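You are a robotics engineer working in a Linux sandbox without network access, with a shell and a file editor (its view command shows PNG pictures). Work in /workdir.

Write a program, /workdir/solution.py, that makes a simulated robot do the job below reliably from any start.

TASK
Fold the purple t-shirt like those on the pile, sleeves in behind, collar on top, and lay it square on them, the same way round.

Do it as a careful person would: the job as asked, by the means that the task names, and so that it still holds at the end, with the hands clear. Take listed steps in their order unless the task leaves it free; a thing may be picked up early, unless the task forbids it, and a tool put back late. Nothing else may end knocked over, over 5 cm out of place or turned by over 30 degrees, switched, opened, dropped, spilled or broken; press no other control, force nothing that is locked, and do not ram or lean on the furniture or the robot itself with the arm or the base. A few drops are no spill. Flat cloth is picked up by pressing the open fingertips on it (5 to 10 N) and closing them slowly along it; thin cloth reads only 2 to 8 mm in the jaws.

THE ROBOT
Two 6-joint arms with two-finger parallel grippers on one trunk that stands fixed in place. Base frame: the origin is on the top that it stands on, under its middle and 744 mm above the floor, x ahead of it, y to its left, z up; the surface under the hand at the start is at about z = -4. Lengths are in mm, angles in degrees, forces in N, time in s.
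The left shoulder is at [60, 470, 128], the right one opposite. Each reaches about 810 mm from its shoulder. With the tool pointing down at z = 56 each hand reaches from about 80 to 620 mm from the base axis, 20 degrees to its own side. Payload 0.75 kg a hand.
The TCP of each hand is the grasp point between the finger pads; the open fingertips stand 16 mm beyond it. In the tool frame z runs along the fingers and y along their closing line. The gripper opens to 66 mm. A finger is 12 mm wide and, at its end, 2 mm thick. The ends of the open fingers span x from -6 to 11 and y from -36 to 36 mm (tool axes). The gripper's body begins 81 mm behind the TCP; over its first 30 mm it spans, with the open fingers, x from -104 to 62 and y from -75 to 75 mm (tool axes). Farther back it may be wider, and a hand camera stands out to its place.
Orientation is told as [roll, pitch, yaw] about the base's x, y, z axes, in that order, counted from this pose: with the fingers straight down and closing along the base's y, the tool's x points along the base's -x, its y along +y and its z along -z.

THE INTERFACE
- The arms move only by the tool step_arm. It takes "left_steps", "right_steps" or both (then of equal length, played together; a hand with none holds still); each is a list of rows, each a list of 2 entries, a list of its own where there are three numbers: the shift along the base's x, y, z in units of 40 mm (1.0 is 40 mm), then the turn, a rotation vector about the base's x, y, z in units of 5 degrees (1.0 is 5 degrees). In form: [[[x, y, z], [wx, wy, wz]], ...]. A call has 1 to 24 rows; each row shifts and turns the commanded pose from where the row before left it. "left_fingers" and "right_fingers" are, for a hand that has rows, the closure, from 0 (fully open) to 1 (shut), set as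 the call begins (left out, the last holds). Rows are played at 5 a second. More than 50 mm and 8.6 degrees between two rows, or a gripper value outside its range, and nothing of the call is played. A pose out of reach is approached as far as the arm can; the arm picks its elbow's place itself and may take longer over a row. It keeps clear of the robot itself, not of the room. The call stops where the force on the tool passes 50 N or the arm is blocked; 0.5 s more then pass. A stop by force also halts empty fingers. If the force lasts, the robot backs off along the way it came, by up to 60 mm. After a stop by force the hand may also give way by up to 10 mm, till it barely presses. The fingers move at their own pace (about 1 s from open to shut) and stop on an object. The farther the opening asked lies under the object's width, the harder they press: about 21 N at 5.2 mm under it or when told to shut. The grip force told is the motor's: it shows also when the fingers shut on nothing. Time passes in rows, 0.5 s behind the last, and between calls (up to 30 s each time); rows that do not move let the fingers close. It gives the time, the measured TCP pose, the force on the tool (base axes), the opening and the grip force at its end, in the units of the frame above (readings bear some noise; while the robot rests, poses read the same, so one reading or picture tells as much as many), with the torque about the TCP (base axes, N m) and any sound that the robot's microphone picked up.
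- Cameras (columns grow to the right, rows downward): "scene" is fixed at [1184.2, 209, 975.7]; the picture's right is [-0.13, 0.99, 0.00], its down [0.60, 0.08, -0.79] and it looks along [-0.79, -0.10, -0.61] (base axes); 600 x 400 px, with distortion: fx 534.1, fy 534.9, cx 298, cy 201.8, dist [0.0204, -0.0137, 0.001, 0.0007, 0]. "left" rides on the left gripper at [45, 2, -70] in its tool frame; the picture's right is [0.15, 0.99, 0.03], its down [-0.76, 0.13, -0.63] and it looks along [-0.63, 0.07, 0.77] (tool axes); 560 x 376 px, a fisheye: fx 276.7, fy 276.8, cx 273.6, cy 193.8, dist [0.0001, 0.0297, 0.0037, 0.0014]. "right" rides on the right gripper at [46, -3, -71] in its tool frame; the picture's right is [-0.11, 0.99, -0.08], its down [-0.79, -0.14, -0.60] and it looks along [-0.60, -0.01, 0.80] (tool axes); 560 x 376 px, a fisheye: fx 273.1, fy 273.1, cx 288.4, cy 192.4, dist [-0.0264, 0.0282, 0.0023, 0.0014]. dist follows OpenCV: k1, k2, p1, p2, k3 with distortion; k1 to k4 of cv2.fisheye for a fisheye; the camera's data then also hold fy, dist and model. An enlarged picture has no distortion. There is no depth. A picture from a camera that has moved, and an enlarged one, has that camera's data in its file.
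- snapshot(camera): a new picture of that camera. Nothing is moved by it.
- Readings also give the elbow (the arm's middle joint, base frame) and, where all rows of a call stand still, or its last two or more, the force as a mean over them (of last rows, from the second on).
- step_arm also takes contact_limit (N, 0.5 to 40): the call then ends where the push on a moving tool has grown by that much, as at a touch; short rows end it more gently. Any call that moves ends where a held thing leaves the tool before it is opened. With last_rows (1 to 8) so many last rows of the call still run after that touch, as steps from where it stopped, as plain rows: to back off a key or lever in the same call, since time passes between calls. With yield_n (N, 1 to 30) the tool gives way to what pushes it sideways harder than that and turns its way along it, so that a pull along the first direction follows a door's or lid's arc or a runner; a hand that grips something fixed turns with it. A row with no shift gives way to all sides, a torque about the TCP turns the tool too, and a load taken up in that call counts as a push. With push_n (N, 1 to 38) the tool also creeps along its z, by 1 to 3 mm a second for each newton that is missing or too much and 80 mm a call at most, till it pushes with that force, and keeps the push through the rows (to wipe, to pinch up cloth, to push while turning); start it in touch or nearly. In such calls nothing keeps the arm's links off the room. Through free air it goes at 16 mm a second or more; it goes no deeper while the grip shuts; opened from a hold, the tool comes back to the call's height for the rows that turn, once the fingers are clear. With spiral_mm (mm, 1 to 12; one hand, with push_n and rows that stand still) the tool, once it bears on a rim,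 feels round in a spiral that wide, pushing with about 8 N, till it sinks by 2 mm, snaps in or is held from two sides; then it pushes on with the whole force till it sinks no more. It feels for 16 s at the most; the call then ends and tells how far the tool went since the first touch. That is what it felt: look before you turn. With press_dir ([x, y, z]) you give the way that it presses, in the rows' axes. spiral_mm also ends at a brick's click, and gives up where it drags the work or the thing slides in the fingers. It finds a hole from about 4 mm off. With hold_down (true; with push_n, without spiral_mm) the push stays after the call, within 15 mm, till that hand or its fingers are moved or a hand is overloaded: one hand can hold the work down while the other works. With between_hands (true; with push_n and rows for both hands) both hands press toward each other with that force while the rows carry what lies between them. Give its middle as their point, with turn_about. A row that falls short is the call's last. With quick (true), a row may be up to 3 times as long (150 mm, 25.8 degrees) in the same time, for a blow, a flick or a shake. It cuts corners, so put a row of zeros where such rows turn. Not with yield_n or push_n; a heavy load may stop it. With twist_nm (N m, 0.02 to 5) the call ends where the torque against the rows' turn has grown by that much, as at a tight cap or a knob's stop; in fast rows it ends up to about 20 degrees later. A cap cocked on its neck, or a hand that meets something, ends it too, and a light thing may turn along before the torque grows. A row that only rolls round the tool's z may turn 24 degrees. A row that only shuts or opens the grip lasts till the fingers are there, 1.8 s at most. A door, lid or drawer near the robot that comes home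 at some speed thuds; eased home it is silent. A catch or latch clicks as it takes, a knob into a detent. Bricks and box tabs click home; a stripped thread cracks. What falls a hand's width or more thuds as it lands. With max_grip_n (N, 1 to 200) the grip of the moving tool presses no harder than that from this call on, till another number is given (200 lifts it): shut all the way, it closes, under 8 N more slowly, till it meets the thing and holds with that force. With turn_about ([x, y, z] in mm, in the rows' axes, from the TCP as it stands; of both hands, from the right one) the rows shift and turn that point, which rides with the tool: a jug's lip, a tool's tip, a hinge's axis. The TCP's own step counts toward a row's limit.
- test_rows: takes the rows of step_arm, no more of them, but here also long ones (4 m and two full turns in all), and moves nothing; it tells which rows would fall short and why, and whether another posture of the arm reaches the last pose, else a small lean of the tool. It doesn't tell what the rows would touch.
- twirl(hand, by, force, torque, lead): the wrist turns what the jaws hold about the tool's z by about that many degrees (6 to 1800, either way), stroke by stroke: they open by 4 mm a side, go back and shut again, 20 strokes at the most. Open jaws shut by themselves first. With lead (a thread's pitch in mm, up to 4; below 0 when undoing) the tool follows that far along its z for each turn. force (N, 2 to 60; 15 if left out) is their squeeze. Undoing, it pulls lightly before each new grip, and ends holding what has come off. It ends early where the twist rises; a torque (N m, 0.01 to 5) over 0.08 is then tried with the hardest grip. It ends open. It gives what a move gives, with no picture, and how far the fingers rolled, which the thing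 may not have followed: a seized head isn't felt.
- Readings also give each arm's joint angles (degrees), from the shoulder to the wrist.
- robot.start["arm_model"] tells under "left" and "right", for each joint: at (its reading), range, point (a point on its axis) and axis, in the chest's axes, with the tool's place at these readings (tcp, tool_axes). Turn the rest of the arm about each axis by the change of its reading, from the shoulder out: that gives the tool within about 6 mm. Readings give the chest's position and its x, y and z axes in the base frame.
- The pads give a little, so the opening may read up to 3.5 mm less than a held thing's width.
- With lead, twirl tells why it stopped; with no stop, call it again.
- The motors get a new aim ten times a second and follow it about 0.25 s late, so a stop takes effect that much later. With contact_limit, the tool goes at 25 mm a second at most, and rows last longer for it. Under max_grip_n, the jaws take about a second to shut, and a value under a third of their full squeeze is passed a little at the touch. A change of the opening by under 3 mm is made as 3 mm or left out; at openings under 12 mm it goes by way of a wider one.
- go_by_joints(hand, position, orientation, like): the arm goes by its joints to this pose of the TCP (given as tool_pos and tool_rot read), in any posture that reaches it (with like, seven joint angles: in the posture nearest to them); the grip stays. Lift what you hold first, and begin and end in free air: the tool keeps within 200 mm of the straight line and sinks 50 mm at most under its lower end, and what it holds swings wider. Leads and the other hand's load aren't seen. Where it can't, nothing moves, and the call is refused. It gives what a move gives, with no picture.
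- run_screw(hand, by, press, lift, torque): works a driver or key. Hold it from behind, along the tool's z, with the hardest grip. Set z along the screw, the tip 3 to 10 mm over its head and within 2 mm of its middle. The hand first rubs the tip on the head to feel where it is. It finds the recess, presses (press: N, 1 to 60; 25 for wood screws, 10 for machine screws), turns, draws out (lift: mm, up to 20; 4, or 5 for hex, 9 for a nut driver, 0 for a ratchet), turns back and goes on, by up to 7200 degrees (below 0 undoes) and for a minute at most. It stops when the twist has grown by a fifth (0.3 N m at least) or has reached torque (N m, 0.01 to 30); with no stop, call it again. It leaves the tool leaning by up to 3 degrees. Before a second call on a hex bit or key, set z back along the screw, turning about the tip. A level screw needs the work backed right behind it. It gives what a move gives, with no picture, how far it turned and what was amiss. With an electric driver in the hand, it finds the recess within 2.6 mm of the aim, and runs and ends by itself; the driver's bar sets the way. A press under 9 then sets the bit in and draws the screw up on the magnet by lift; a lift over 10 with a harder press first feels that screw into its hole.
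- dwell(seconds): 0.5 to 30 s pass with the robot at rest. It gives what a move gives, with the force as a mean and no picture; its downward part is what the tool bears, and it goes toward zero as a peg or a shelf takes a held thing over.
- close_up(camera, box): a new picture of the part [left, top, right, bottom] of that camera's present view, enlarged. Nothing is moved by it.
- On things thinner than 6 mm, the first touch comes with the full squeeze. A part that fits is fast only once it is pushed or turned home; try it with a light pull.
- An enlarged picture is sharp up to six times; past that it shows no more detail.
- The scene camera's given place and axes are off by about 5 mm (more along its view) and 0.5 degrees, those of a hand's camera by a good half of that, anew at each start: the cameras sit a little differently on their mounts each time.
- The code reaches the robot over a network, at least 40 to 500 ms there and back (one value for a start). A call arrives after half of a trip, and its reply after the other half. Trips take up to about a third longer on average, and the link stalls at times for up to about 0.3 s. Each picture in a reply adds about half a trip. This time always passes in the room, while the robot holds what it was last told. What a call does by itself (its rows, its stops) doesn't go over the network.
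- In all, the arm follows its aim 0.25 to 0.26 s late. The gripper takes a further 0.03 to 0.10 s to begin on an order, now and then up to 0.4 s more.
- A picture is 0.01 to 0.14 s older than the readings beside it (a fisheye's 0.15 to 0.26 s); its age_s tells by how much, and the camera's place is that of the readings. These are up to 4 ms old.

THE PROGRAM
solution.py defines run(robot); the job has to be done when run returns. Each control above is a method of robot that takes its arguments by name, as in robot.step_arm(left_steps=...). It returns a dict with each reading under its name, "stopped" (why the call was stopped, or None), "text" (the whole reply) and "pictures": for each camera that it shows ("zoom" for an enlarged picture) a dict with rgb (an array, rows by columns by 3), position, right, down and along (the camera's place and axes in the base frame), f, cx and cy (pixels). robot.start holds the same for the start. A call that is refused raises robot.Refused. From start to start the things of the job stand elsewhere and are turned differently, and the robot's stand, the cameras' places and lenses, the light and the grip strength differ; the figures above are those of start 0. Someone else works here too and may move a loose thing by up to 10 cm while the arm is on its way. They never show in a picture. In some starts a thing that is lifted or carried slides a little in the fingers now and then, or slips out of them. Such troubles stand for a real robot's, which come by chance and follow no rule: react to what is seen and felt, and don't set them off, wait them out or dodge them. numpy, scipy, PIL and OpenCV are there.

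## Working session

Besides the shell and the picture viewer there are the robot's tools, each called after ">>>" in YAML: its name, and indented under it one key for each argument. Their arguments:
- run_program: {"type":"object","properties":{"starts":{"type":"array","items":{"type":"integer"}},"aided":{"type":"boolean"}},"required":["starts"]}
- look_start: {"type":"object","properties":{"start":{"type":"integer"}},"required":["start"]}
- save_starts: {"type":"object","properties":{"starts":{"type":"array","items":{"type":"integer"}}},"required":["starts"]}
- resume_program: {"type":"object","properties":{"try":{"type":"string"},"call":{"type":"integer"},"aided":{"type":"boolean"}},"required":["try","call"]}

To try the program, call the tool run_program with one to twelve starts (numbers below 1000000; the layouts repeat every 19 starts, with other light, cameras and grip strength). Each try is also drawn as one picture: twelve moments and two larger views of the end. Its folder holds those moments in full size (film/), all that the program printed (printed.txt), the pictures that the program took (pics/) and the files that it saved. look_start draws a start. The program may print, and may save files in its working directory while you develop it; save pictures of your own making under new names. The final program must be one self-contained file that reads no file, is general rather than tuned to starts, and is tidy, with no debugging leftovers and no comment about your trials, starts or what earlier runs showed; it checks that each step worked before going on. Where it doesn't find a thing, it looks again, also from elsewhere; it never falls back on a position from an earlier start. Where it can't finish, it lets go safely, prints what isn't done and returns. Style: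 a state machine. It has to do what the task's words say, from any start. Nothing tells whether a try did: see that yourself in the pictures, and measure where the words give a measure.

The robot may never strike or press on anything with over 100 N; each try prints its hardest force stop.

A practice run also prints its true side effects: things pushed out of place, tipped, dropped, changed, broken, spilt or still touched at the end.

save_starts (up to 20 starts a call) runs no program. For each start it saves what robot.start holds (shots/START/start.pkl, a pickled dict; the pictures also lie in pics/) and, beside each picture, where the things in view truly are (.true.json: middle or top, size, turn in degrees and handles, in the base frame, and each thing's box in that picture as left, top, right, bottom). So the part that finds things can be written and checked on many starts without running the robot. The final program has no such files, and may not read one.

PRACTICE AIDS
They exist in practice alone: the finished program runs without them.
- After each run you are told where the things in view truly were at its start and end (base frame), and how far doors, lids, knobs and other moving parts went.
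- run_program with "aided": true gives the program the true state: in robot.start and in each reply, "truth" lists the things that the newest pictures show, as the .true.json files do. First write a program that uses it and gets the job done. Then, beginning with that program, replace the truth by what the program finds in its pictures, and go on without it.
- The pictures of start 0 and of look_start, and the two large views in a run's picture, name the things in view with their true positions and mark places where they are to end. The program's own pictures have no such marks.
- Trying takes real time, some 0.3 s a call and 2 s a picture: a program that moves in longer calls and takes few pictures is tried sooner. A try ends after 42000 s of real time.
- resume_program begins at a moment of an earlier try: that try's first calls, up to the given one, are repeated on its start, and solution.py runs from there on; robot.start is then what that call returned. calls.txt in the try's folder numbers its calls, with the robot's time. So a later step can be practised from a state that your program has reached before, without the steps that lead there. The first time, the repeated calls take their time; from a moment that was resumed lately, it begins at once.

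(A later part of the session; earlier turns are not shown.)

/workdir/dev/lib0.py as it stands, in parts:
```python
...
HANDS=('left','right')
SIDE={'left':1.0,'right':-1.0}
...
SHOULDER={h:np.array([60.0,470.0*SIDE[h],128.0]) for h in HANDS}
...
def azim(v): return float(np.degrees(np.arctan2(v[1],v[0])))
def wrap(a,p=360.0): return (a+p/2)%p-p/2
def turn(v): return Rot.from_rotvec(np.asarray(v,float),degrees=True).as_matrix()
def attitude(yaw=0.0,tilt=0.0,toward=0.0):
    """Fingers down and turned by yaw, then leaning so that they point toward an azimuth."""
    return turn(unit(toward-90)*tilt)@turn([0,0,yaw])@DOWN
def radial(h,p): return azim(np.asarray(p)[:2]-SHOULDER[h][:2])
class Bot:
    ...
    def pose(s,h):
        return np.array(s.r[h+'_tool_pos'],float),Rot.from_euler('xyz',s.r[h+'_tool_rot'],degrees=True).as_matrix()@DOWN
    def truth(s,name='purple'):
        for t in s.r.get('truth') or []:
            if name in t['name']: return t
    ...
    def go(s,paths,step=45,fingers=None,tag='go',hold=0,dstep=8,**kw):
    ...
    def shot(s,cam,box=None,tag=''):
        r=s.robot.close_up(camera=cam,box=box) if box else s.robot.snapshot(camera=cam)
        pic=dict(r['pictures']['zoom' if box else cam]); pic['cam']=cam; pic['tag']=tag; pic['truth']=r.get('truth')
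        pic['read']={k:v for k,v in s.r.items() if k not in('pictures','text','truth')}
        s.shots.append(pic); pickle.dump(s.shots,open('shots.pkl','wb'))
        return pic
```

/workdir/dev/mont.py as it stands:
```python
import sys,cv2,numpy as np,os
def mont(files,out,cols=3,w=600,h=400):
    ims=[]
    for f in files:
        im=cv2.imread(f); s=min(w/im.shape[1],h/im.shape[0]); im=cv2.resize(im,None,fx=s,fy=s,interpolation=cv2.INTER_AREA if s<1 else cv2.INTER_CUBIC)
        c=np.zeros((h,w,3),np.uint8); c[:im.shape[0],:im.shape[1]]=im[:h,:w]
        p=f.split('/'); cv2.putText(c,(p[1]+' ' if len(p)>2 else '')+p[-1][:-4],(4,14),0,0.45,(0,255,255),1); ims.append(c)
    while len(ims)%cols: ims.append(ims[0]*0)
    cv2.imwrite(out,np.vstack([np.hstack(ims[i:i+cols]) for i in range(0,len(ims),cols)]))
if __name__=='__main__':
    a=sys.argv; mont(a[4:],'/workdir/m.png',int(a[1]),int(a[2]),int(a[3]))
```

View /workdir/m.png

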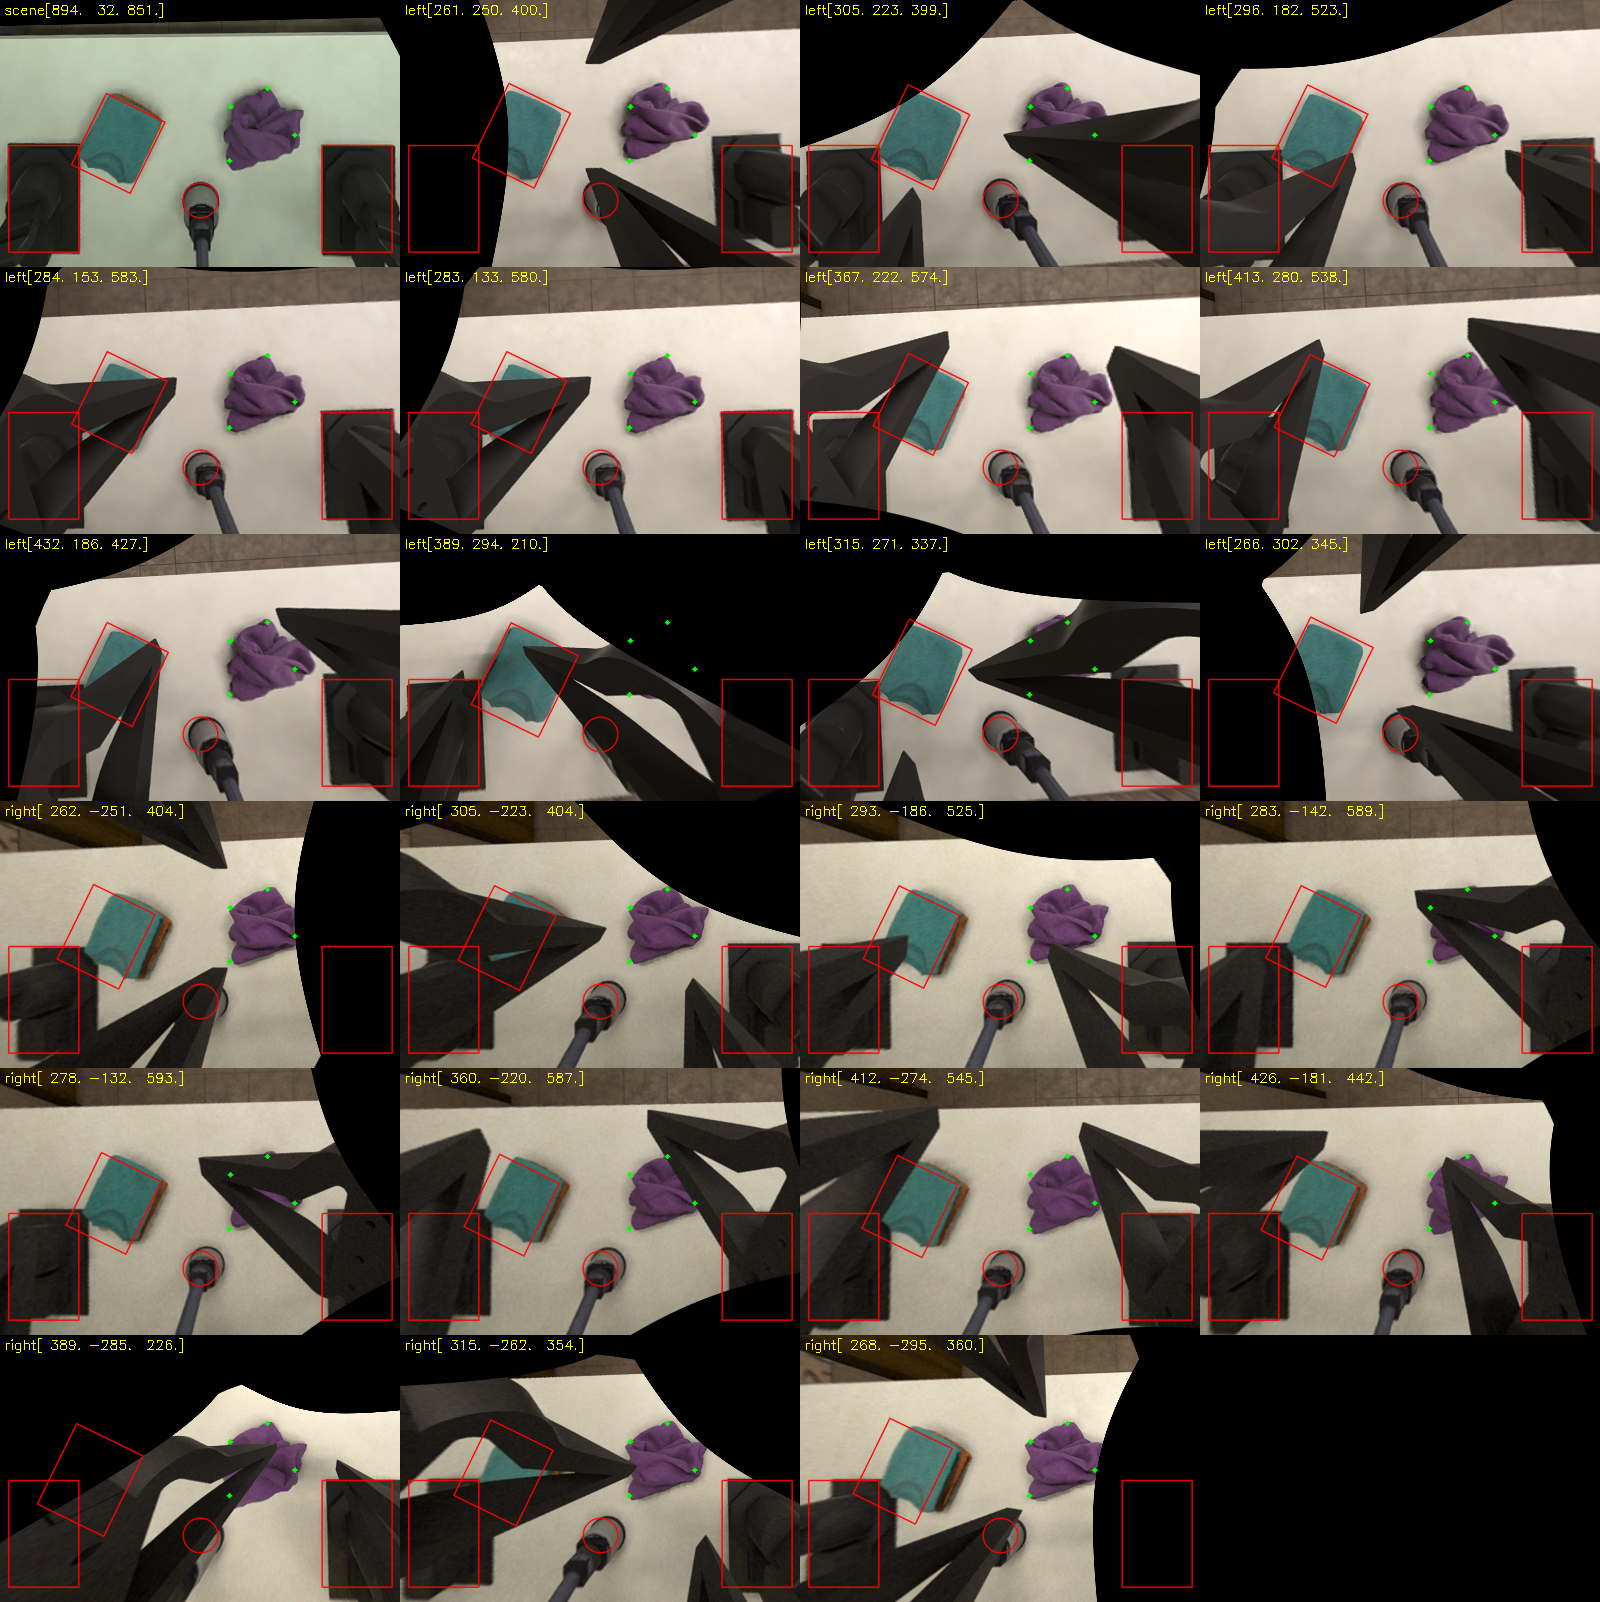

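```bash
cd /workdir && cat >> dev/lib0.py <<'E'
import builtins
_LOG=open('log.txt','w') if 'runs' in os.getcwd() else None
def print(*a): builtins.print(*a,file=_LOG,flush=True)
def start_no(): return int(os.getcwd().split('start')[-1].split('_')[0])
def joints(h,p,R):
    """Wrist distance from the shoulder, forearm roll, wrist bend and tool roll for a pose."""
    w=np.asarray(p,float)-200*R[:,2]-SHOULDER[h]
    d=np.linalg.norm(w); az=azim(w)
    e=np.arctan2(w[2],np.hypot(w[0],w[1]))-np.arccos(np.clip((d*d+300**2-306**2)/(2*d*300),-1,1))
    F=turn([0,0,az])@turn([0,-np.degrees(e),0])
    z=F.T@R[:,2]
    bend=np.degrees(np.arccos(np.clip(z[0],-1,1))); fr=np.degrees(np.arctan2(z[1],-z[2]))
    y=(F@turn([fr,0,0])@turn([0,bend,0])).T@R[:,1]
    return d,fr,bend,np.degrees(np.arctan2(y[2],y[1]))
def reachable(h,p,R):
    d,fr,bend,roll=joints(h,p,R)
    return 150<d<585 and 12<bend<120 and abs(roll)<168 and abs(fr)<100
def least_tilt(h,p,yaw,lo=0):
    for t in range(lo,130,2):
        R=attitude(yaw,t,radial(h,p))
        if reachable(h,p,R): return R
    print('UNREACHABLE',h,p,yaw); return attitude(yaw,60,radial(h,p))
def near_yaw(h,p,closing):
    az=radial(h,p); return az+wrap(closing-90-az,180)
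E
cat > dev/e2.py <<'E'
def pinch(b,G,zt,opening=0.35,mode='push'):
    b.go({h:(np.r_[p[:2],zt+110],R) for h,(p,R) in G.items()},fingers={h:opening for h in G},tag='hover')
    b.go({h:(np.r_[p[:2],zt+26],R) for h,(p,R) in G.items()},step=30,tag='near')
    if mode=='push':
        for h in G:
            b.go({h:(None,None)},hold=4,push_n=7,tag='push'); print(b.r['text'].split('\n')[-4:])
            b.go({h:(None,None)},hold=5,push_n=7,fingers={h:1},tag='shut')
    else:
        for z in (16,10,5): b.go({h:(np.r_[p[:2],zt+z],R) for h,(p,R) in G.items()},step=8,tag='press')
        b.go({h:(None,None) for h in G},fingers={h:1 for h in G},tag='shut')
    for h in G: b.shot(h)
def run(robot):
    b=Bot(robot); n=start_no()
    t=b.truth(); c=np.array(t['centre']); u=np.array(t['neck'])-c; u[2]=0; u/=np.linalg.norm(u); v=np.array([-u[1],u[0],0]); zt=t['neck'][2]-1
    near,far=('right','left') if c[1]<0 else ('left','right'); sd=SIDE[near]
    tip=c+u*112+v*32; lobe=c-u*72-v*72
    mode='push' if n in (0,6,14,21) else 'pos'
    if n in (0,4,6,7,11,16):
        yn=near_yaw(near,tip,azim(tip-c)); yf=near_yaw(far,lobe,azim(lobe-c))
        G={near:(tip,least_tilt(near,np.r_[tip[:2],110],yn)),far:(lobe,least_tilt(far,np.r_[lobe[:2],110],yf))}
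        b.go({h:(np.r_[p[:2]+[40,SIDE[h]*60],200],R) for h,(p,R) in G.items()})
        pinch(b,G,zt,mode=mode)
        Y={near:yn,far:yf}
        def both(x,y,z,D): return {h:((x,y+SIDE[h]*D/2,z),least_tilt(h,(x,y+SIDE[h]*D/2,z),Y[h])) for h in HANDS}
        b.go(both(280,sd*120,200,230)); b.go(both(400,sd*60,500,230)); b.shot('scene')
        for D in (260,290,320,350):
            b.go(both(400,sd*60,500,D),hold=2); b.shot('scene')
            if b.r['right_wrist_force'][1]-b.r['left_wrist_force'][1]>14: break
        D-=20
        b.go(both(520,sd*60,480,D))
        b.go(both(380,sd*80,220,D),step=30); b.shot('scene')
        b.go(both(150,sd*80,40,D),step=30); b.shot('scene')
        b.go({h:(None,None) for h in G},fingers={h:.3 for h in G})
        b.go(both(180,sd*80,150,D),step=30)
    else:
        yn=near_yaw(near,tip,azim(tip-c))
        G={near:(tip,least_tilt(near,np.r_[tip[:2],110],yn))}
        b.go({h:(np.r_[p[:2],200],R) for h,(p,R) in G.items()})
        pinch(b,G,zt,mode=mode)
        def one(x,y,z): return {near:((x,y*sd,z),least_tilt(near,(x,y*sd,z),yn))}
        b.go(one(250,250,300)); b.go(one(280,100,600)); b.shot('scene')
        b.go(one(280,-30,520)); b.shot('scene')
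        b.go(one(290,200,200),step=30); b.go(one(300,480,40),step=30)
        b.go({h:(None,None) for h in G},fingers={h:.3 for h in G})
        b.go(one(300,480,200))
    V={h:((300,SIDE[h]*230+sd*40,500),attitude(-SIDE[h]*185,40,-SIDE[h]*45)) for h in HANDS}
    b.go({h:[((300,SIDE[h]*300,300),attitude(-SIDE[h]*90)),V[h]] for h in HANDS},fingers={h:0 for h in HANDS})
    for c in('scene','left','right'): b.shot(c)
E
cat dev/lib0.py dev/e2.py > solution.py
```

```text
(no output)
```

>>> run_program:
  starts: [0,4,6,7,11,16,14,15,18,21,17,3]
  aided: true

```text
start 0: the program ran to its end; ended at 53 s after 27 calls; force stops 0; side effects: none; picture: runs/005_start0/film.png
truly, at the start (base frame, mm): purple t-shirt middle [264.0, -166.0, 21.0], its own corners (two of the hem, then the upper outer ends) [[248.0, -156.0, -3.0], [271.0, -219.0, -3.0], [286.0, -258.0, 1.0], [213.0, -81.0, -4.0]], the middle of its top edge [243.0, -279.0, -3.0], 24% lying open; folded t-shirt middle [264.0, 314.0, 27.0], turned 81.0 degrees; folded t-shirt middle [255.0, 316.0, 6.0], turned 78.0 degrees
truly, at the end (base frame, mm): purple t-shirt middle [279.0, -175.0, 13.0], its own corners (two of the hem, then the upper outer ends) [[407.0, 19.0, 0.0], [477.0, -165.0, 7.0], [314.0, -245.0, 33.0], [261.0, -269.0, -3.0]], the middle of its top edge [143.0, -244.0, 19.0], 36% lying open

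start 4: the program ran to its end; ended at 38 s after 28 calls; force stops 0; side effects: none; picture: runs/005_start4/film.png
truly, at the start (base frame, mm): purple t-shirt middle [282.0, -137.0, 21.0], its own corners (two of the hem, then the upper outer ends) [[267.0, -125.0, -4.0], [283.0, -190.0, -4.0], [293.0, -231.0, 0.0], [239.0, -47.0, -4.0]], the middle of its top edge [249.0, -247.0, -4.0], 24% lying open; folded t-shirt middle [183.0, 228.0, 26.0], turned 95.0 degrees; folded t-shirt middle [171.0, 220.0, 5.0], turned 93.0 degrees
truly, at the end (base frame, mm): purple t-shirt middle [234.0, -126.0, 8.0], its own corners (two of the hem, then the upper outer ends) [[325.0, 91.0, 7.0], [449.0, -131.0, -3.0], [312.0, -246.0, 8.0], [80.0, -50.0, -4.0]], the middle of its top edge [130.0, -242.0, 8.0], 57% lying open

start 6: the program ran to its end; ended at 40 s after 28 calls; force stops 0; side effects: none; picture: runs/005_start6/film.png
truly, at the start (base frame, mm): purple t-shirt middle [210.0, 207.0, 23.0], its own corners (two of the hem, then the upper outer ends) [[228.0, 201.0, -2.0], [192.0, 257.0, -2.0], [169.0, 292.0, 2.0], [279.0, 136.0, -2.0]], the middle of its top edge [206.0, 322.0, -2.0], 24% lying open; folded t-shirt middle [288.0, -322.0, 28.0], turned -68.0 degrees; folded t-shirt middle [296.0, -309.0, 7.0], turned -71.0 degrees
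truly, at the end (base frame, mm): purple t-shirt middle [245.0, 68.0, 9.0], its own corners (two of the hem, then the upper outer ends) [[323.0, -89.0, 2.0], [432.0, 92.0, 3.0], [231.0, 176.0, -2.0], [154.0, -58.0, 1.0]], the middle of its top edge [157.0, 181.0, 11.0], 56% lying open

start 7: the program ran to its end; ended at 42 s after 32 calls; force stops 0; side effects: none; picture: runs/005_start7/film.png
truly, at the start (base frame, mm): purple t-shirt middle [225.0, 194.0, 24.0], its own corners (two of the hem, then the upper outer ends) [[244.0, 190.0, 0.0], [202.0, 243.0, 0.0], [176.0, 275.0, 4.0], [300.0, 130.0, 0.0]], the middle of its top edge [210.0, 308.0, 0.0], 24% lying open; folded t-shirt middle [309.0, -325.0, 30.0], turned -56.0 degrees; folded t-shirt middle [315.0, -320.0, 9.0], turned -59.0 degrees
truly, at the end (base frame, mm): purple t-shirt middle [340.0, 243.0, 16.0], its own corners (two of the hem, then the upper outer ends) [[494.0, 252.0, 3.0], [491.0, 225.0, 12.0], [245.0, 188.0, 6.0], [401.0, 197.0, 36.0]], the middle of its top edge [164.0, 267.0, 45.0], 42% lying open

start 11: the program ran to its end; ended at 39 s after 29 calls; force stops 0; side effects: none; picture: runs/005_start11/film.png
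truly, at the start (base frame, mm): purple t-shirt middle [223.0, -90.0, 21.0], its own corners (two of the hem, then the upper outer ends) [[205.0, -82.0, -4.0], [236.0, -142.0, -3.0], [255.0, -179.0, 1.0], [161.0, -13.0, -4.0]], the middle of its top edge [216.0, -205.0, -3.0], 24% lying open; folded t-shirt middle [272.0, 290.0, 26.0], turned 107.0 degrees; folded t-shirt middle [262.0, 277.0, 5.0], turned 104.0 degrees
truly, at the end (base frame, mm): purple t-shirt middle [259.0, -88.0, 4.0], its own corners (two of the hem, then the upper outer ends) [[401.0, 57.0, 1.0], [465.0, -109.0, -2.0], [329.0, -251.0, -4.0], [113.0, 28.0, -4.0]], the middle of its top edge [172.0, -202.0, -3.0], 66% lying open

start 16: the program ran to its end; ended at 44 s after 27 calls; force stops 0; side effects: none; picture: runs/005_start16/film.png
truly, at the start (base frame, mm): purple t-shirt middle [259.0, -211.0, 24.0], its own corners (two of the hem, then the upper outer ends) [[243.0, -201.0, 0.0], [266.0, -264.0, 0.0], [281.0, -304.0, 4.0], [207.0, -127.0, 0.0]], the middle of its top edge [238.0, -324.0, 0.0], 24% lying open; folded t-shirt middle [274.0, 293.0, 30.0], turned 110.0 degrees; folded t-shirt middle [265.0, 285.0, 9.0], turned 108.0 degrees
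truly, at the end (base frame, mm): purple t-shirt middle [246.0, -100.0, 8.0], its own corners (two of the hem, then the upper outer ends) [[397.0, 82.0, 11.0], [472.0, -168.0, -11.0], [296.0, -269.0, 12.0], [145.0, 56.0, 0.0]], the middle of its top edge [120.0, -186.0, 0.0], 72% lying open

start 14: the program ran to its end; ended at 37 s after 20 calls; force stops 0; side effects: none; picture: runs/005_start14/film.png
truly, at the start (base frame, mm): purple t-shirt middle [181.0, -87.0, 20.0], its own corners (two of the hem, then the upper outer ends) [[162.0, -83.0, -5.0], [203.0, -136.0, -5.0], [230.0, -168.0, -1.0], [105.0, -23.0, -5.0]], the middle of its top edge [196.0, -201.0, -5.0], 24% lying open; folded t-shirt middle [286.0, 302.0, 25.0], turned 92.0 degrees; folded t-shirt middle [275.0, 297.0, 4.0], turned 90.0 degrees
truly, at the end (base frame, mm): purple t-shirt middle [266.0, -326.0, 8.0], its own corners (two of the hem, then the upper outer ends) [[230.0, -131.0, -4.0], [302.0, -136.0, 5.0], [354.0, -300.0, -5.0], [299.0, -329.0, -5.0]], the middle of its top edge [296.0, -488.0, -3.0], 36% lying open

start 15: the program ran to its end; ended at 31 s after 22 calls; force stops 0; side effects: none; picture: runs/005_start15/film.png
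truly, at the start (base frame, mm): purple t-shirt middle [212.0, -200.0, 25.0], its own corners (two of the hem, then the upper outer ends) [[197.0, -189.0, 1.0], [216.0, -253.0, 1.0], [229.0, -294.0, 5.0], [166.0, -113.0, 1.0]], the middle of its top edge [185.0, -312.0, 1.0], 24% lying open; folded t-shirt middle [283.0, 284.0, 31.0], turned 79.0 degrees; folded t-shirt middle [273.0, 289.0, 10.0], turned 77.0 degrees
truly, at the end (base frame, mm): purple t-shirt middle [270.0, -314.0, 19.0], its own corners (two of the hem, then the upper outer ends) [[216.0, -129.0, 2.0], [251.0, -182.0, 1.0], [362.0, -300.0, 1.0], [236.0, -314.0, 1.0]], the middle of its top edge [300.0, -502.0, 15.0], 39% lying open

start 18: the program ran to its end; ended at 37 s after 22 calls; force stops 0; side effects: none; picture: runs/005_start18/film.png
truly, at the start (base frame, mm): purple t-shirt middle [223.0, -172.0, 21.0], its own corners (two of the hem, then the upper outer ends) [[205.0, -166.0, -3.0], [242.0, -222.0, -3.0], [266.0, -257.0, 1.0], [153.0, -103.0, -4.0]], the middle of its top edge [230.0, -287.0, -3.0], 24% lying open; folded t-shirt middle [200.0, 238.0, 27.0], turned 64.0 degrees; folded t-shirt middle [191.0, 234.0, 5.0], turned 61.0 degrees
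truly, at the end (base frame, mm): purple t-shirt middle [256.0, -331.0, 17.0], its own corners (two of the hem, then the upper outer ends) [[200.0, -226.0, -3.0], [306.0, -152.0, 1.0], [339.0, -333.0, 1.0], [293.0, -330.0, -4.0]], the middle of its top edge [305.0, -510.0, 19.0], 35% lying open

start 21: the program ran to its end; ended at 38 s after 20 calls; force stops 0; side effects: none; picture: runs/005_start21/film.png
truly, at the start (base frame, mm): purple t-shirt middle [217.0, -180.0, 21.0], its own corners (two of the hem, then the upper outer ends) [[199.0, -176.0, -3.0], [241.0, -228.0, -3.0], [268.0, -261.0, 1.0], [141.0, -117.0, -3.0]], the middle of its top edge [234.0, -294.0, -3.0], 24% lying open; folded t-shirt middle [170.0, 257.0, 27.0], turned 96.0 degrees; folded t-shirt middle [161.0, 254.0, 6.0], turned 93.0 degrees
truly, at the end (base frame, mm): purple t-shirt middle [264.0, -317.0, 11.0], its own corners (two of the hem, then the upper outer ends) [[179.0, -151.0, 1.0], [293.0, -136.0, 7.0], [365.0, -301.0, 8.0], [269.0, -315.0, -3.0]], the middle of its top edge [288.0, -501.0, 0.0], 37% lying open

start 17: the program ran to its end; ended at 33 s after 22 calls; force stops 0; side effects: none; picture: runs/005_start17/film.png
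truly, at the start (base frame, mm): purple t-shirt middle [195.0, -241.0, 24.0], its own corners (two of the hem, then the upper outer ends) [[176.0, -241.0, 0.0], [228.0, -284.0, 0.0], [261.0, -310.0, 4.0], [107.0, -195.0, -1.0]], the middle of its top edge [235.0, -349.0, 0.0], 24% lying open; folded t-shirt middle [212.0, 264.0, 30.0], turned 107.0 degrees; folded t-shirt middle [203.0, 251.0, 8.0], turned 105.0 degrees
truly, at the end (base frame, mm): purple t-shirt middle [270.0, -334.0, 17.0], its own corners (two of the hem, then the upper outer ends) [[204.0, -209.0, 0.0], [290.0, -175.0, 1.0], [346.0, -324.0, -1.0], [255.0, -346.0, -1.0]], the middle of its top edge [306.0, -520.0, 7.0], 30% lying open

start 3: the program ran to its end; ended at 32 s after 22 calls; force stops 0; side effects: none; picture: runs/005_start3/film.png
truly, at the start (base frame, mm): purple t-shirt middle [229.0, -240.0, 21.0], its own corners (two of the hem, then the upper outer ends) [[213.0, -229.0, -3.0], [234.0, -293.0, -3.0], [247.0, -333.0, 1.0], [180.0, -154.0, -4.0]], the middle of its top edge [205.0, -352.0, -3.0], 24% lying open; folded t-shirt middle [250.0, 224.0, 27.0], turned 71.0 degrees; folded t-shirt middle [240.0, 225.0, 6.0], turned 68.0 degrees
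truly, at the end (base frame, mm): purple t-shirt middle [266.0, -320.0, 14.0], its own corners (two of the hem, then the upper outer ends) [[210.0, -226.0, 2.0], [330.0, -151.0, 4.0], [390.0, -338.0, -3.0], [264.0, -333.0, -3.0]], the middle of its top edge [281.0, -502.0, 8.0], 43% lying open
```

```bash
cd /workdir; ls runs; for d in runs/005*; do grep wall $d/log.txt | tail -1; done; cut -c1-150 runs/005_start0/log.txt | head -70
```

```text
002_start0
004_start0
004_start12
004_start18
004_start6
005_start0
005_start11
005_start14
005_start15
005_start16
005_start17
005_start18
005_start21
005_start3
005_start4
005_start6
005_start7
go wall 463 t 51.8 
go wall 367 t 38.0 
go wall 310 t 36.1 
go wall 299 t 30.4 
go wall 454 t 42.5 
go wall 289 t 32.1 
go wall 338 t 36.0 
go wall 329 t 36.0 
go wall 269 t 31.0 
go wall 377 t 37.2 
go wall 377 t 39.0 
go wall 342 t 41.0 
go wall 2 t 4.5 
     right [ 314.9 -342.2  200.6] err [-0.1 -0.2  0.6] [-0.1  0.4  0.1] F [3.3, 2.0, 3.5] gap 65.9 0.1 [26.6, -13.4, 0.0, 109.8, 0.1, 84.1, 21.0]
     left [246.9 -21.5 199.4] err [ 0.5  0.6 -0.6] [0.6 1.1 0.4] F [-3.5, 10.2, -3.7] gap 65.9 0.1 [68.6, 32.8, 0.0, 47.5, 1.5, 94.7, -76.4]
     truth [264.0, -166.0, 21.0] [[248.0, -156.0, -3.0], [271.0, -219.0, -3.0], [286.0, -258.0, 1.0], [213.0, -81.0, -4.0]] [243.0, -279.0, -3.0] 0.24
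hover wall 3 t 5.9 
     right [ 272.6 -282.5  118. ] err [-2.4 -0.5 12. ] [ 0.5 -0.6 -0.1] F [0.0, -0.3, 3.1] gap 43.0 0.0 [41.4, -10.4, 0.0, 123.2, 0.0, 66.6, 36.1]
     left [205.8 -78.9 105.4] err [-0.6  3.2 -0.6] [ 0.8  1.2 -0.1] F [-2.1, 8.9, -1.9] gap 43.0 0.0 [74.8, 43.8, 0.0, 45.9, 0.9, 85.3, -70.9]
     truth [264.0, -166.0, 21.0] [[248.0, -156.0, -3.0], [271.0, -219.0, -3.0], [286.0, -258.0, 1.0], [213.0, -81.0, -4.0]] [243.0, -279.0, -3.0] 0.24
near wall 11 t 7.2 
     right [ 272.8 -279.7   30.7] err [-2.2  2.3  8.7] [ 0.5 -0.7 -0. ] F [0.2, 0.0, 3.0] gap 43.0 0.1 [41.8, -0.4, 0.0, 131.6, -0.1, 48.0, 36.5]
     left [205.8 -80.1  25. ] err [-0.6  2.   3. ] [-0.1  0.9  0. ] F [0.3, -2.6, 2.1] gap 43.0 0.0 [74.9, 46.0, 0.0, 57.6, 0.9, 70.6, -70.9]
     truth [264.0, -166.0, 19.0] [[248.0, -156.0, -3.0], [271.0, -219.0, -3.0], [286.0, -258.0, 0.0], [213.0, -81.0, -3.0]] [245.0, -284.0, -3.0] 0.25
push wall 44 t 9.1 
     right [ 273.1 -278.8   16.5] err [-1.9  3.2 -5.5] [ 0.5 -0.7 -0. ] F [0.7, -0.2, 4.3] gap 43.0 0.0 [41.9, 1.8, 0.0, 132.6, -0.1, 44.8, 36.6]
     truth [264.0, -167.0, 17.0] [[248.0, -156.0, -3.0], [271.0, -219.0, -3.0], [285.0, -257.0, -4.0], [213.0, -81.0, -3.0]] [243.0, -287.0, -3.0] 0.2
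['right_elbow: [110.8, -423.9, 426.1]', "right joints allow a turn about the tool's z of: [140.0, -210.0]", 'chest position: [0.0, 0.0, 128.0]', 'ches
shut wall 117 t 12.5 
     right [ 273.1 -278.4   15.2] err [-1.9  3.6 -6.8] [ 0.8 -0.9 -0.1] F [0.6, 1.8, 8.3] gap 3.4 21.1 [42.0, 1.9, 0.0, 132.9, 0.0, 44.1, 36.6]
     truth [265.0, -173.0, 16.0] [[249.0, -157.0, -3.0], [272.0, -221.0, -3.0], [286.0, -260.0, -3.0], [213.0, -81.0, -4.0]] [249.0, -293.0, -3.0] 0.2
push wall 149 t 14.2 
     left [206.4 -82.7  19.1] err [ 0.  -0.6 -2.9] [-0.8  0.7 -0.1] F [-0.6, 2.7, 10.4] gap 43.3 0.3 [74.9, 46.4, 0.0, 57.9, 0.9, 69.2, -71.0]
     truth [265.0, -174.0, 16.0] [[249.0, -157.0, -3.0], [272.0, -221.0, -3.0], [286.0, -260.0, -3.0], [213.0, -82.0, -4.0]] [249.0, -293.0, -3.0] 0.2
['right_elbow: [110.8, -423.9, 426.1]', "left joints allow a turn about the tool's z of: [100.0, -240.0]", 'chest position: [0.0, 0.0, 128.0]', 'chest
shut wall 273 t 21.0 
     left [206.7 -83.6  17.4] err [ 0.3 -1.5 -4.6] [-1.   0.6 -0.1] F [-1.1, 4.5, 8.9] gap 8.0 6.2 [74.9, 46.6, 0.0, 58.0, 0.9, 68.7, -71.0]
     truth [264.0, -172.0, 15.0] [[249.0, -157.0, -3.0], [272.0, -221.0, -3.0], [286.0, -260.0, -3.0], [218.0, -81.0, -4.0]] [249.0, -293.0, -3.0] 0.2
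go wall 312 t 23.6 
     left [279.   -6.2 160.8] err [ -1.   -1.2 -39.2] [ 1.9  2.1 -0.2] F [-0.5, -0.6, -3.0] gap 7.6 5.5 [64.9, 36.9, 0.0, 47.7, 1.1, 96.1, -80.7]
     right [ 276.4 -231.3  176.6] err [ -3.6   3.7 -23.4] [-1.1  0.8 -0.2] F [0.2, 2.3, -3.2] gap 3.4 21.2 [47.9, -5.2, 0.0, 105.9, -0.1, 80.6, 42.6]
     truth [286.0, -145.0, 73.0] [[254.0, -153.0, -3.0], [274.0, -216.0, -3.0], [290.0, -257.0, 2.0], [289.0, -1.0, 139.0]] [251.0, -235.0, 147.0] 0.2
go wall 337 t 26.1 
     left [406.8  45.4 463.7] err [  6.8  -9.6 -36.3] [ 2.4  2.5 -0.8] F [0.4, -1.3, -1.6] gap 7.1 4.5 [50.3, 10.8, 0.0, 49.1, 1.3, 59.5, -95.7]
     right [ 396.5 -173.2  484.2] err [ -3.5   1.8 -15.8] [-0.4  0.2  0.1] F [-4.8, -3.9, -6.5] gap 3.1 20.5 [41.7, 0.4, 0.0, 51.2, -0.6, 78.9, 35.9]
     truth [420.0, -78.0, 336.0] [[431.0, 96.0, 203.0], [420.0, -130.0, 96.0], [473.0, -183.0, 295.0], [427.0, 34.0, 452.0]] [396.0, -166.0, 447.0] 0.
go wall 351 t 27.9 
     left [405.3  56.9 466.5] err [  5.3 -13.1 -33.5] [ 1.7  2.2 -1.3] F [0.4, -2.5, -1.5] gap 7.3 5.0 [49.6, 9.9, 0.0, 49.0, 1.6, 61.9, -96.8]
     right [ 397.8 -185.   483.2] err [ -2.2   5.  -16.8] [-0.   0.4 -0. ] F [-4.7, -2.6, -8.2] gap 3.1 20.7 [40.4, 0.5, 0.0, 50.1, -0.6, 81.7, 34.9]
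     truth [416.0, -80.0, 340.0] [[447.0, 92.0, 206.0], [397.0, -124.0, 96.0], [451.0, -202.0, 291.0], [425.0, 46.0, 454.0]] [396.0, -177.0, 446.0] 0.
go wall 365 t 29.8 
     left [403.4  69.1 467.1] err [  3.4 -15.9 -32.9] [ 1.4  2.3 -1.5] F [2.3, -6.8, 1.3] gap 7.3 4.3 [48.8, 9.0, 0.0, 48.9, 1.6, 64.7, -97.7]
     right [ 404.6 -192.6  474.8] err [  4.6  12.4 -25.2] [-0.6  1.7  0.3] F [5.9, 8.0, 7.5] gap 3.1 20.7 [38.8, 0.4, 0.0, 51.6, 0.0, 81.7, 33.3]
     truth [421.0, -76.0, 338.0] [[455.0, 84.0, 205.0], [413.0, -110.0, 93.0], [459.0, -214.0, 283.0], [424.0, 58.0, 454.0]] [401.0, -181.0, 438.0] 0.
go wall 377 t 31.6 
     left [517.7  70.1 458.2] err [ -2.3  -4.9 -21.8] [ 1.   2.3 -1.5] F [-7.4, 3.4, -5.8] gap 7.1 4.7 [40.6, 17.1, 0.0, 48.4, 2.5, 42.8, -106.5]
     right [ 517.1 -190.5  463.5] err [ -2.9   4.5 -16.5] [-0.1  1.2  0.5] F [-5.5, -2.4, -6.8] gap 3.1 20.6 [31.3, 9.0, 0.0, 50.6, 0.3, 61.5, 25.7]
     truth [551.0, -73.0, 332.0] [[615.0, 85.0, 211.0], [564.0, -98.0, 87.0], [607.0, -219.0, 287.0], [539.0, 57.0, 452.0]] [523.0, -179.0, 427.0] 0.2
go wall 401 t 35.0 stopped in row 10 (left hand): the held thing left the tool; the commanded pose is now the measured one
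     left [389.2  56.2 213.1] err [ 9.2  1.2 -6.9] [-2.1 -1.3  0.2] F [3.5, -4.4, 2.9] gap 0.0 16.6 [51.4, 30.7, 0.0, 48.6, 0.3, 92.2, -94.0]
     right [ 386.4 -212.9  225.3] err [6.4 2.1 5.3] [ 2.  -3.3 -0.1] F [-0.7, -0.4, -1.4] gap 2.9 21.2 [38.5, 8.2, 0.0, 80.2, -0.5, 87.7, 33.0]
     truth [397.0, -175.0, 59.0] [[412.0, 33.0, 6.0], [499.0, -127.0, -35.0], [447.0, -244.0, 25.0], [320.0, -276.0, -3.0]] [380.0, -225.0, 197.0] 0.2
go wall 418 t 38.4 
     left [150.5  58.6  50.9] err [ 0.5  3.6 10.9] [-0.3 -0.8 -0.2] F [1.2, -2.4, 1.4] gap 0.0 16.1 [77.9, 19.2, 0.0, 98.8, -0.8, 61.5, -67.5]
     right [ 152.  -216.5   47. ] err [ 2.  -1.5  7. ] [ 0.5 -1.  -0.1] F [1.4, 1.2, 2.8] gap 2.9 21.7 [70.6, -5.4, 0.0, 133.6, -0.9, 51.0, 65.8]
     truth [280.0, -176.0, 13.0] [[409.0, 18.0, 0.0], [477.0, -165.0, 7.0], [313.0, -245.0, 35.0], [261.0, -270.0, -3.0]] [145.0, -232.0, 23.0] 0.35 5
go wall 451 t 44.6 
     right [ 150.4 -216.5   46.5] err [ 0.4 -1.5  6.5] [ 0.5 -0.9 -0.1] F [1.0, 1.9, 1.9] gap 46.6 0.0 [70.8, -5.4, 0.0, 133.7, -0.8, 50.9, 65.9]
     left [149.5  59.8  50.1] err [-0.5  4.8 10.1] [ 0.1 -0.7 -0.2] F [0.5, 3.6, -0.4] gap 46.3 0.0 [78.0, 19.2, 0.0, 98.9, -0.8, 61.7, -67.3]
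     truth [279.0, -175.0, 13.0] [[407.0, 19.0, 0.0], [477.0, -165.0, 7.0], [313.0, -244.0, 34.0], [261.0, -269.0, -3.0]] [145.0, -240.0, 26.0] 0.36 5
go wall 459 t 46.2 
     left [178.6  58.9 142.6] err [-1.4  3.9 -7.4] [ 1.5 -0.3 -0.2] F [-0.9, 1.0, -4.2] gap 46.3 0.1 [74.3, 15.7, 0.0, 85.5, -0.7, 80.2, -71.4]
     right [ 176.7 -219.   145.7] err [-3.3 -4.  -4.3] [-1.  -0.2  0.1] F [0.4, 1.0, -3.9] gap 46.6 0.0 [65.5, -12.6, 0.0, 119.7, -0.5, 73.7, 60.1]
     truth [279.0, -175.0, 13.0] [[407.0, 19.0, 0.0], [477.0, -165.0, 7.0], [314.0, -245.0, 33.0], [261.0, -269.0, -3.0]] [143.0, -244.0, 19.0] 0.36 6
go wall 463 t 51.8 
     left [299.2 190.8 506. ] err [-0.8  0.8  6. ] [-0.2  0.5 -0.4] F [-4.6, 3.5, -7.7] gap 65.9 0.1 [51.2, -2.6, 0.0, 43.0, -3.4, 99.9, -135.9]
     right [ 301.  -269.6  502.8] err [1.  0.4 2.8] [-1.4  1.4  0.1] F [-3.5, -1.1, -8.6] gap 65.7 0.0 [36.3, -12.4, 0.0, 53.4, 5.4, 101.0, -145.9]
     truth [279.0, -175.0, 13.0] [[407.0, 19.0, 0.0], [477.0, -165.0, 7.0], [314.0, -245.0, 33.0], [261.0, -269.0, -3.0]] [143.0, -244.0, 19.0] 0.36 6
```

```bash
cd /workdir && F=""; for s in 4 11 16 6; do F="$F $(ls runs/005_start$s/pics/*_scene.png | tail -4 | sed -n '1p;2p;4p') $(ls runs/005_start$s/pics/*_$([ $s = 6 ] && echo left || echo right).png | tail -1)"; done; for s in 3 18; do F="$F $(ls runs/005_start$s/pics/*_scene.png | tail -3) $(ls runs/005_start$s/pics/*_right.png | tail -1)"; done; python3 dev/mont.py 4 480 320 $F; grep -A3 -E "^(press|shut|near)" runs/005_start16/log.txt | cut -c1-120 | grep -v truth
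```

```text
near wall 13 t 7.4 
     right [ 269.3 -328.    27. ] err [-0.7 -1.   2. ] [ 0.1 -0.3 -0. ] F [0.8, 0.5, 3.0] gap 42.9 0.4 [34.2, -5.0, 0.0,
     left [ 200.1 -124.5   28.4] err [-1.3  2.6  3.4] [ 0.   0.8 -0.2] F [0.6, -2.3, 2.4] gap 42.9 0.1 [76.4, 48.1, 0.0,
press wall 35 t 8.6 
     right [ 270.7 -326.9   19.1] err [0.7 0.1 4.1] [ 0.3 -0.5 -0. ] F [0.4, 0.2, 8.0] gap 42.9 0.1 [34.2, -3.6, 0.0, 13
     left [ 200.5 -125.5   21.6] err [-0.9  1.6  6.6] [-0.3  0.8 -0.1] F [-0.2, -0.2, 5.5] gap 42.9 0.2 [76.4, 48.6, 0.0
press wall 62 t 9.6 
     right [ 272.4 -325.3   18.3] err [2.4 1.7 9.3] [ 0.7 -1.2  0.1] F [-2.7, -3.8, 21.1] gap 42.7 0.0 [34.3, -3.5, 0.0,
     left [ 201.  -127.7   21. ] err [-0.4 -0.6 12. ] [-1.   0.6 -0.2] F [0.9, -3.3, 14.0] gap 42.9 0.0 [76.4, 48.6, 0.0
press wall 87 t 10.7 
     right [ 274.8 -323.5   17.7] err [ 4.8  3.5 13.7] [ 1.2 -1.9  0.1] F [-6.1, -3.6, 34.6] gap 42.7 0.2 [34.4, -3.4, 0
     left [ 201.4 -129.2   21. ] err [ 0.  -2.1 17. ] [-1.6  0.5 -0.1] F [0.2, -4.1, 16.8] gap 42.9 0.0 [76.4, 48.6, 0.0
shut wall 204 t 16.4 
     right [ 276.4 -320.3   17.9] err [ 6.4  6.7 13.9] [ 1.8 -2.7 -0.2] F [-3.2, 0.6, 26.3] gap 3.5 33.0 [34.8, -3.4, 0.
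     left [ 200.  -128.6   17. ] err [-1.4 -1.5 13. ] [-1.1  0.6 -0.3] F [0.2, -4.6, 9.0] gap 6.2 12.8 [76.6, 48.9, 0.0,
```

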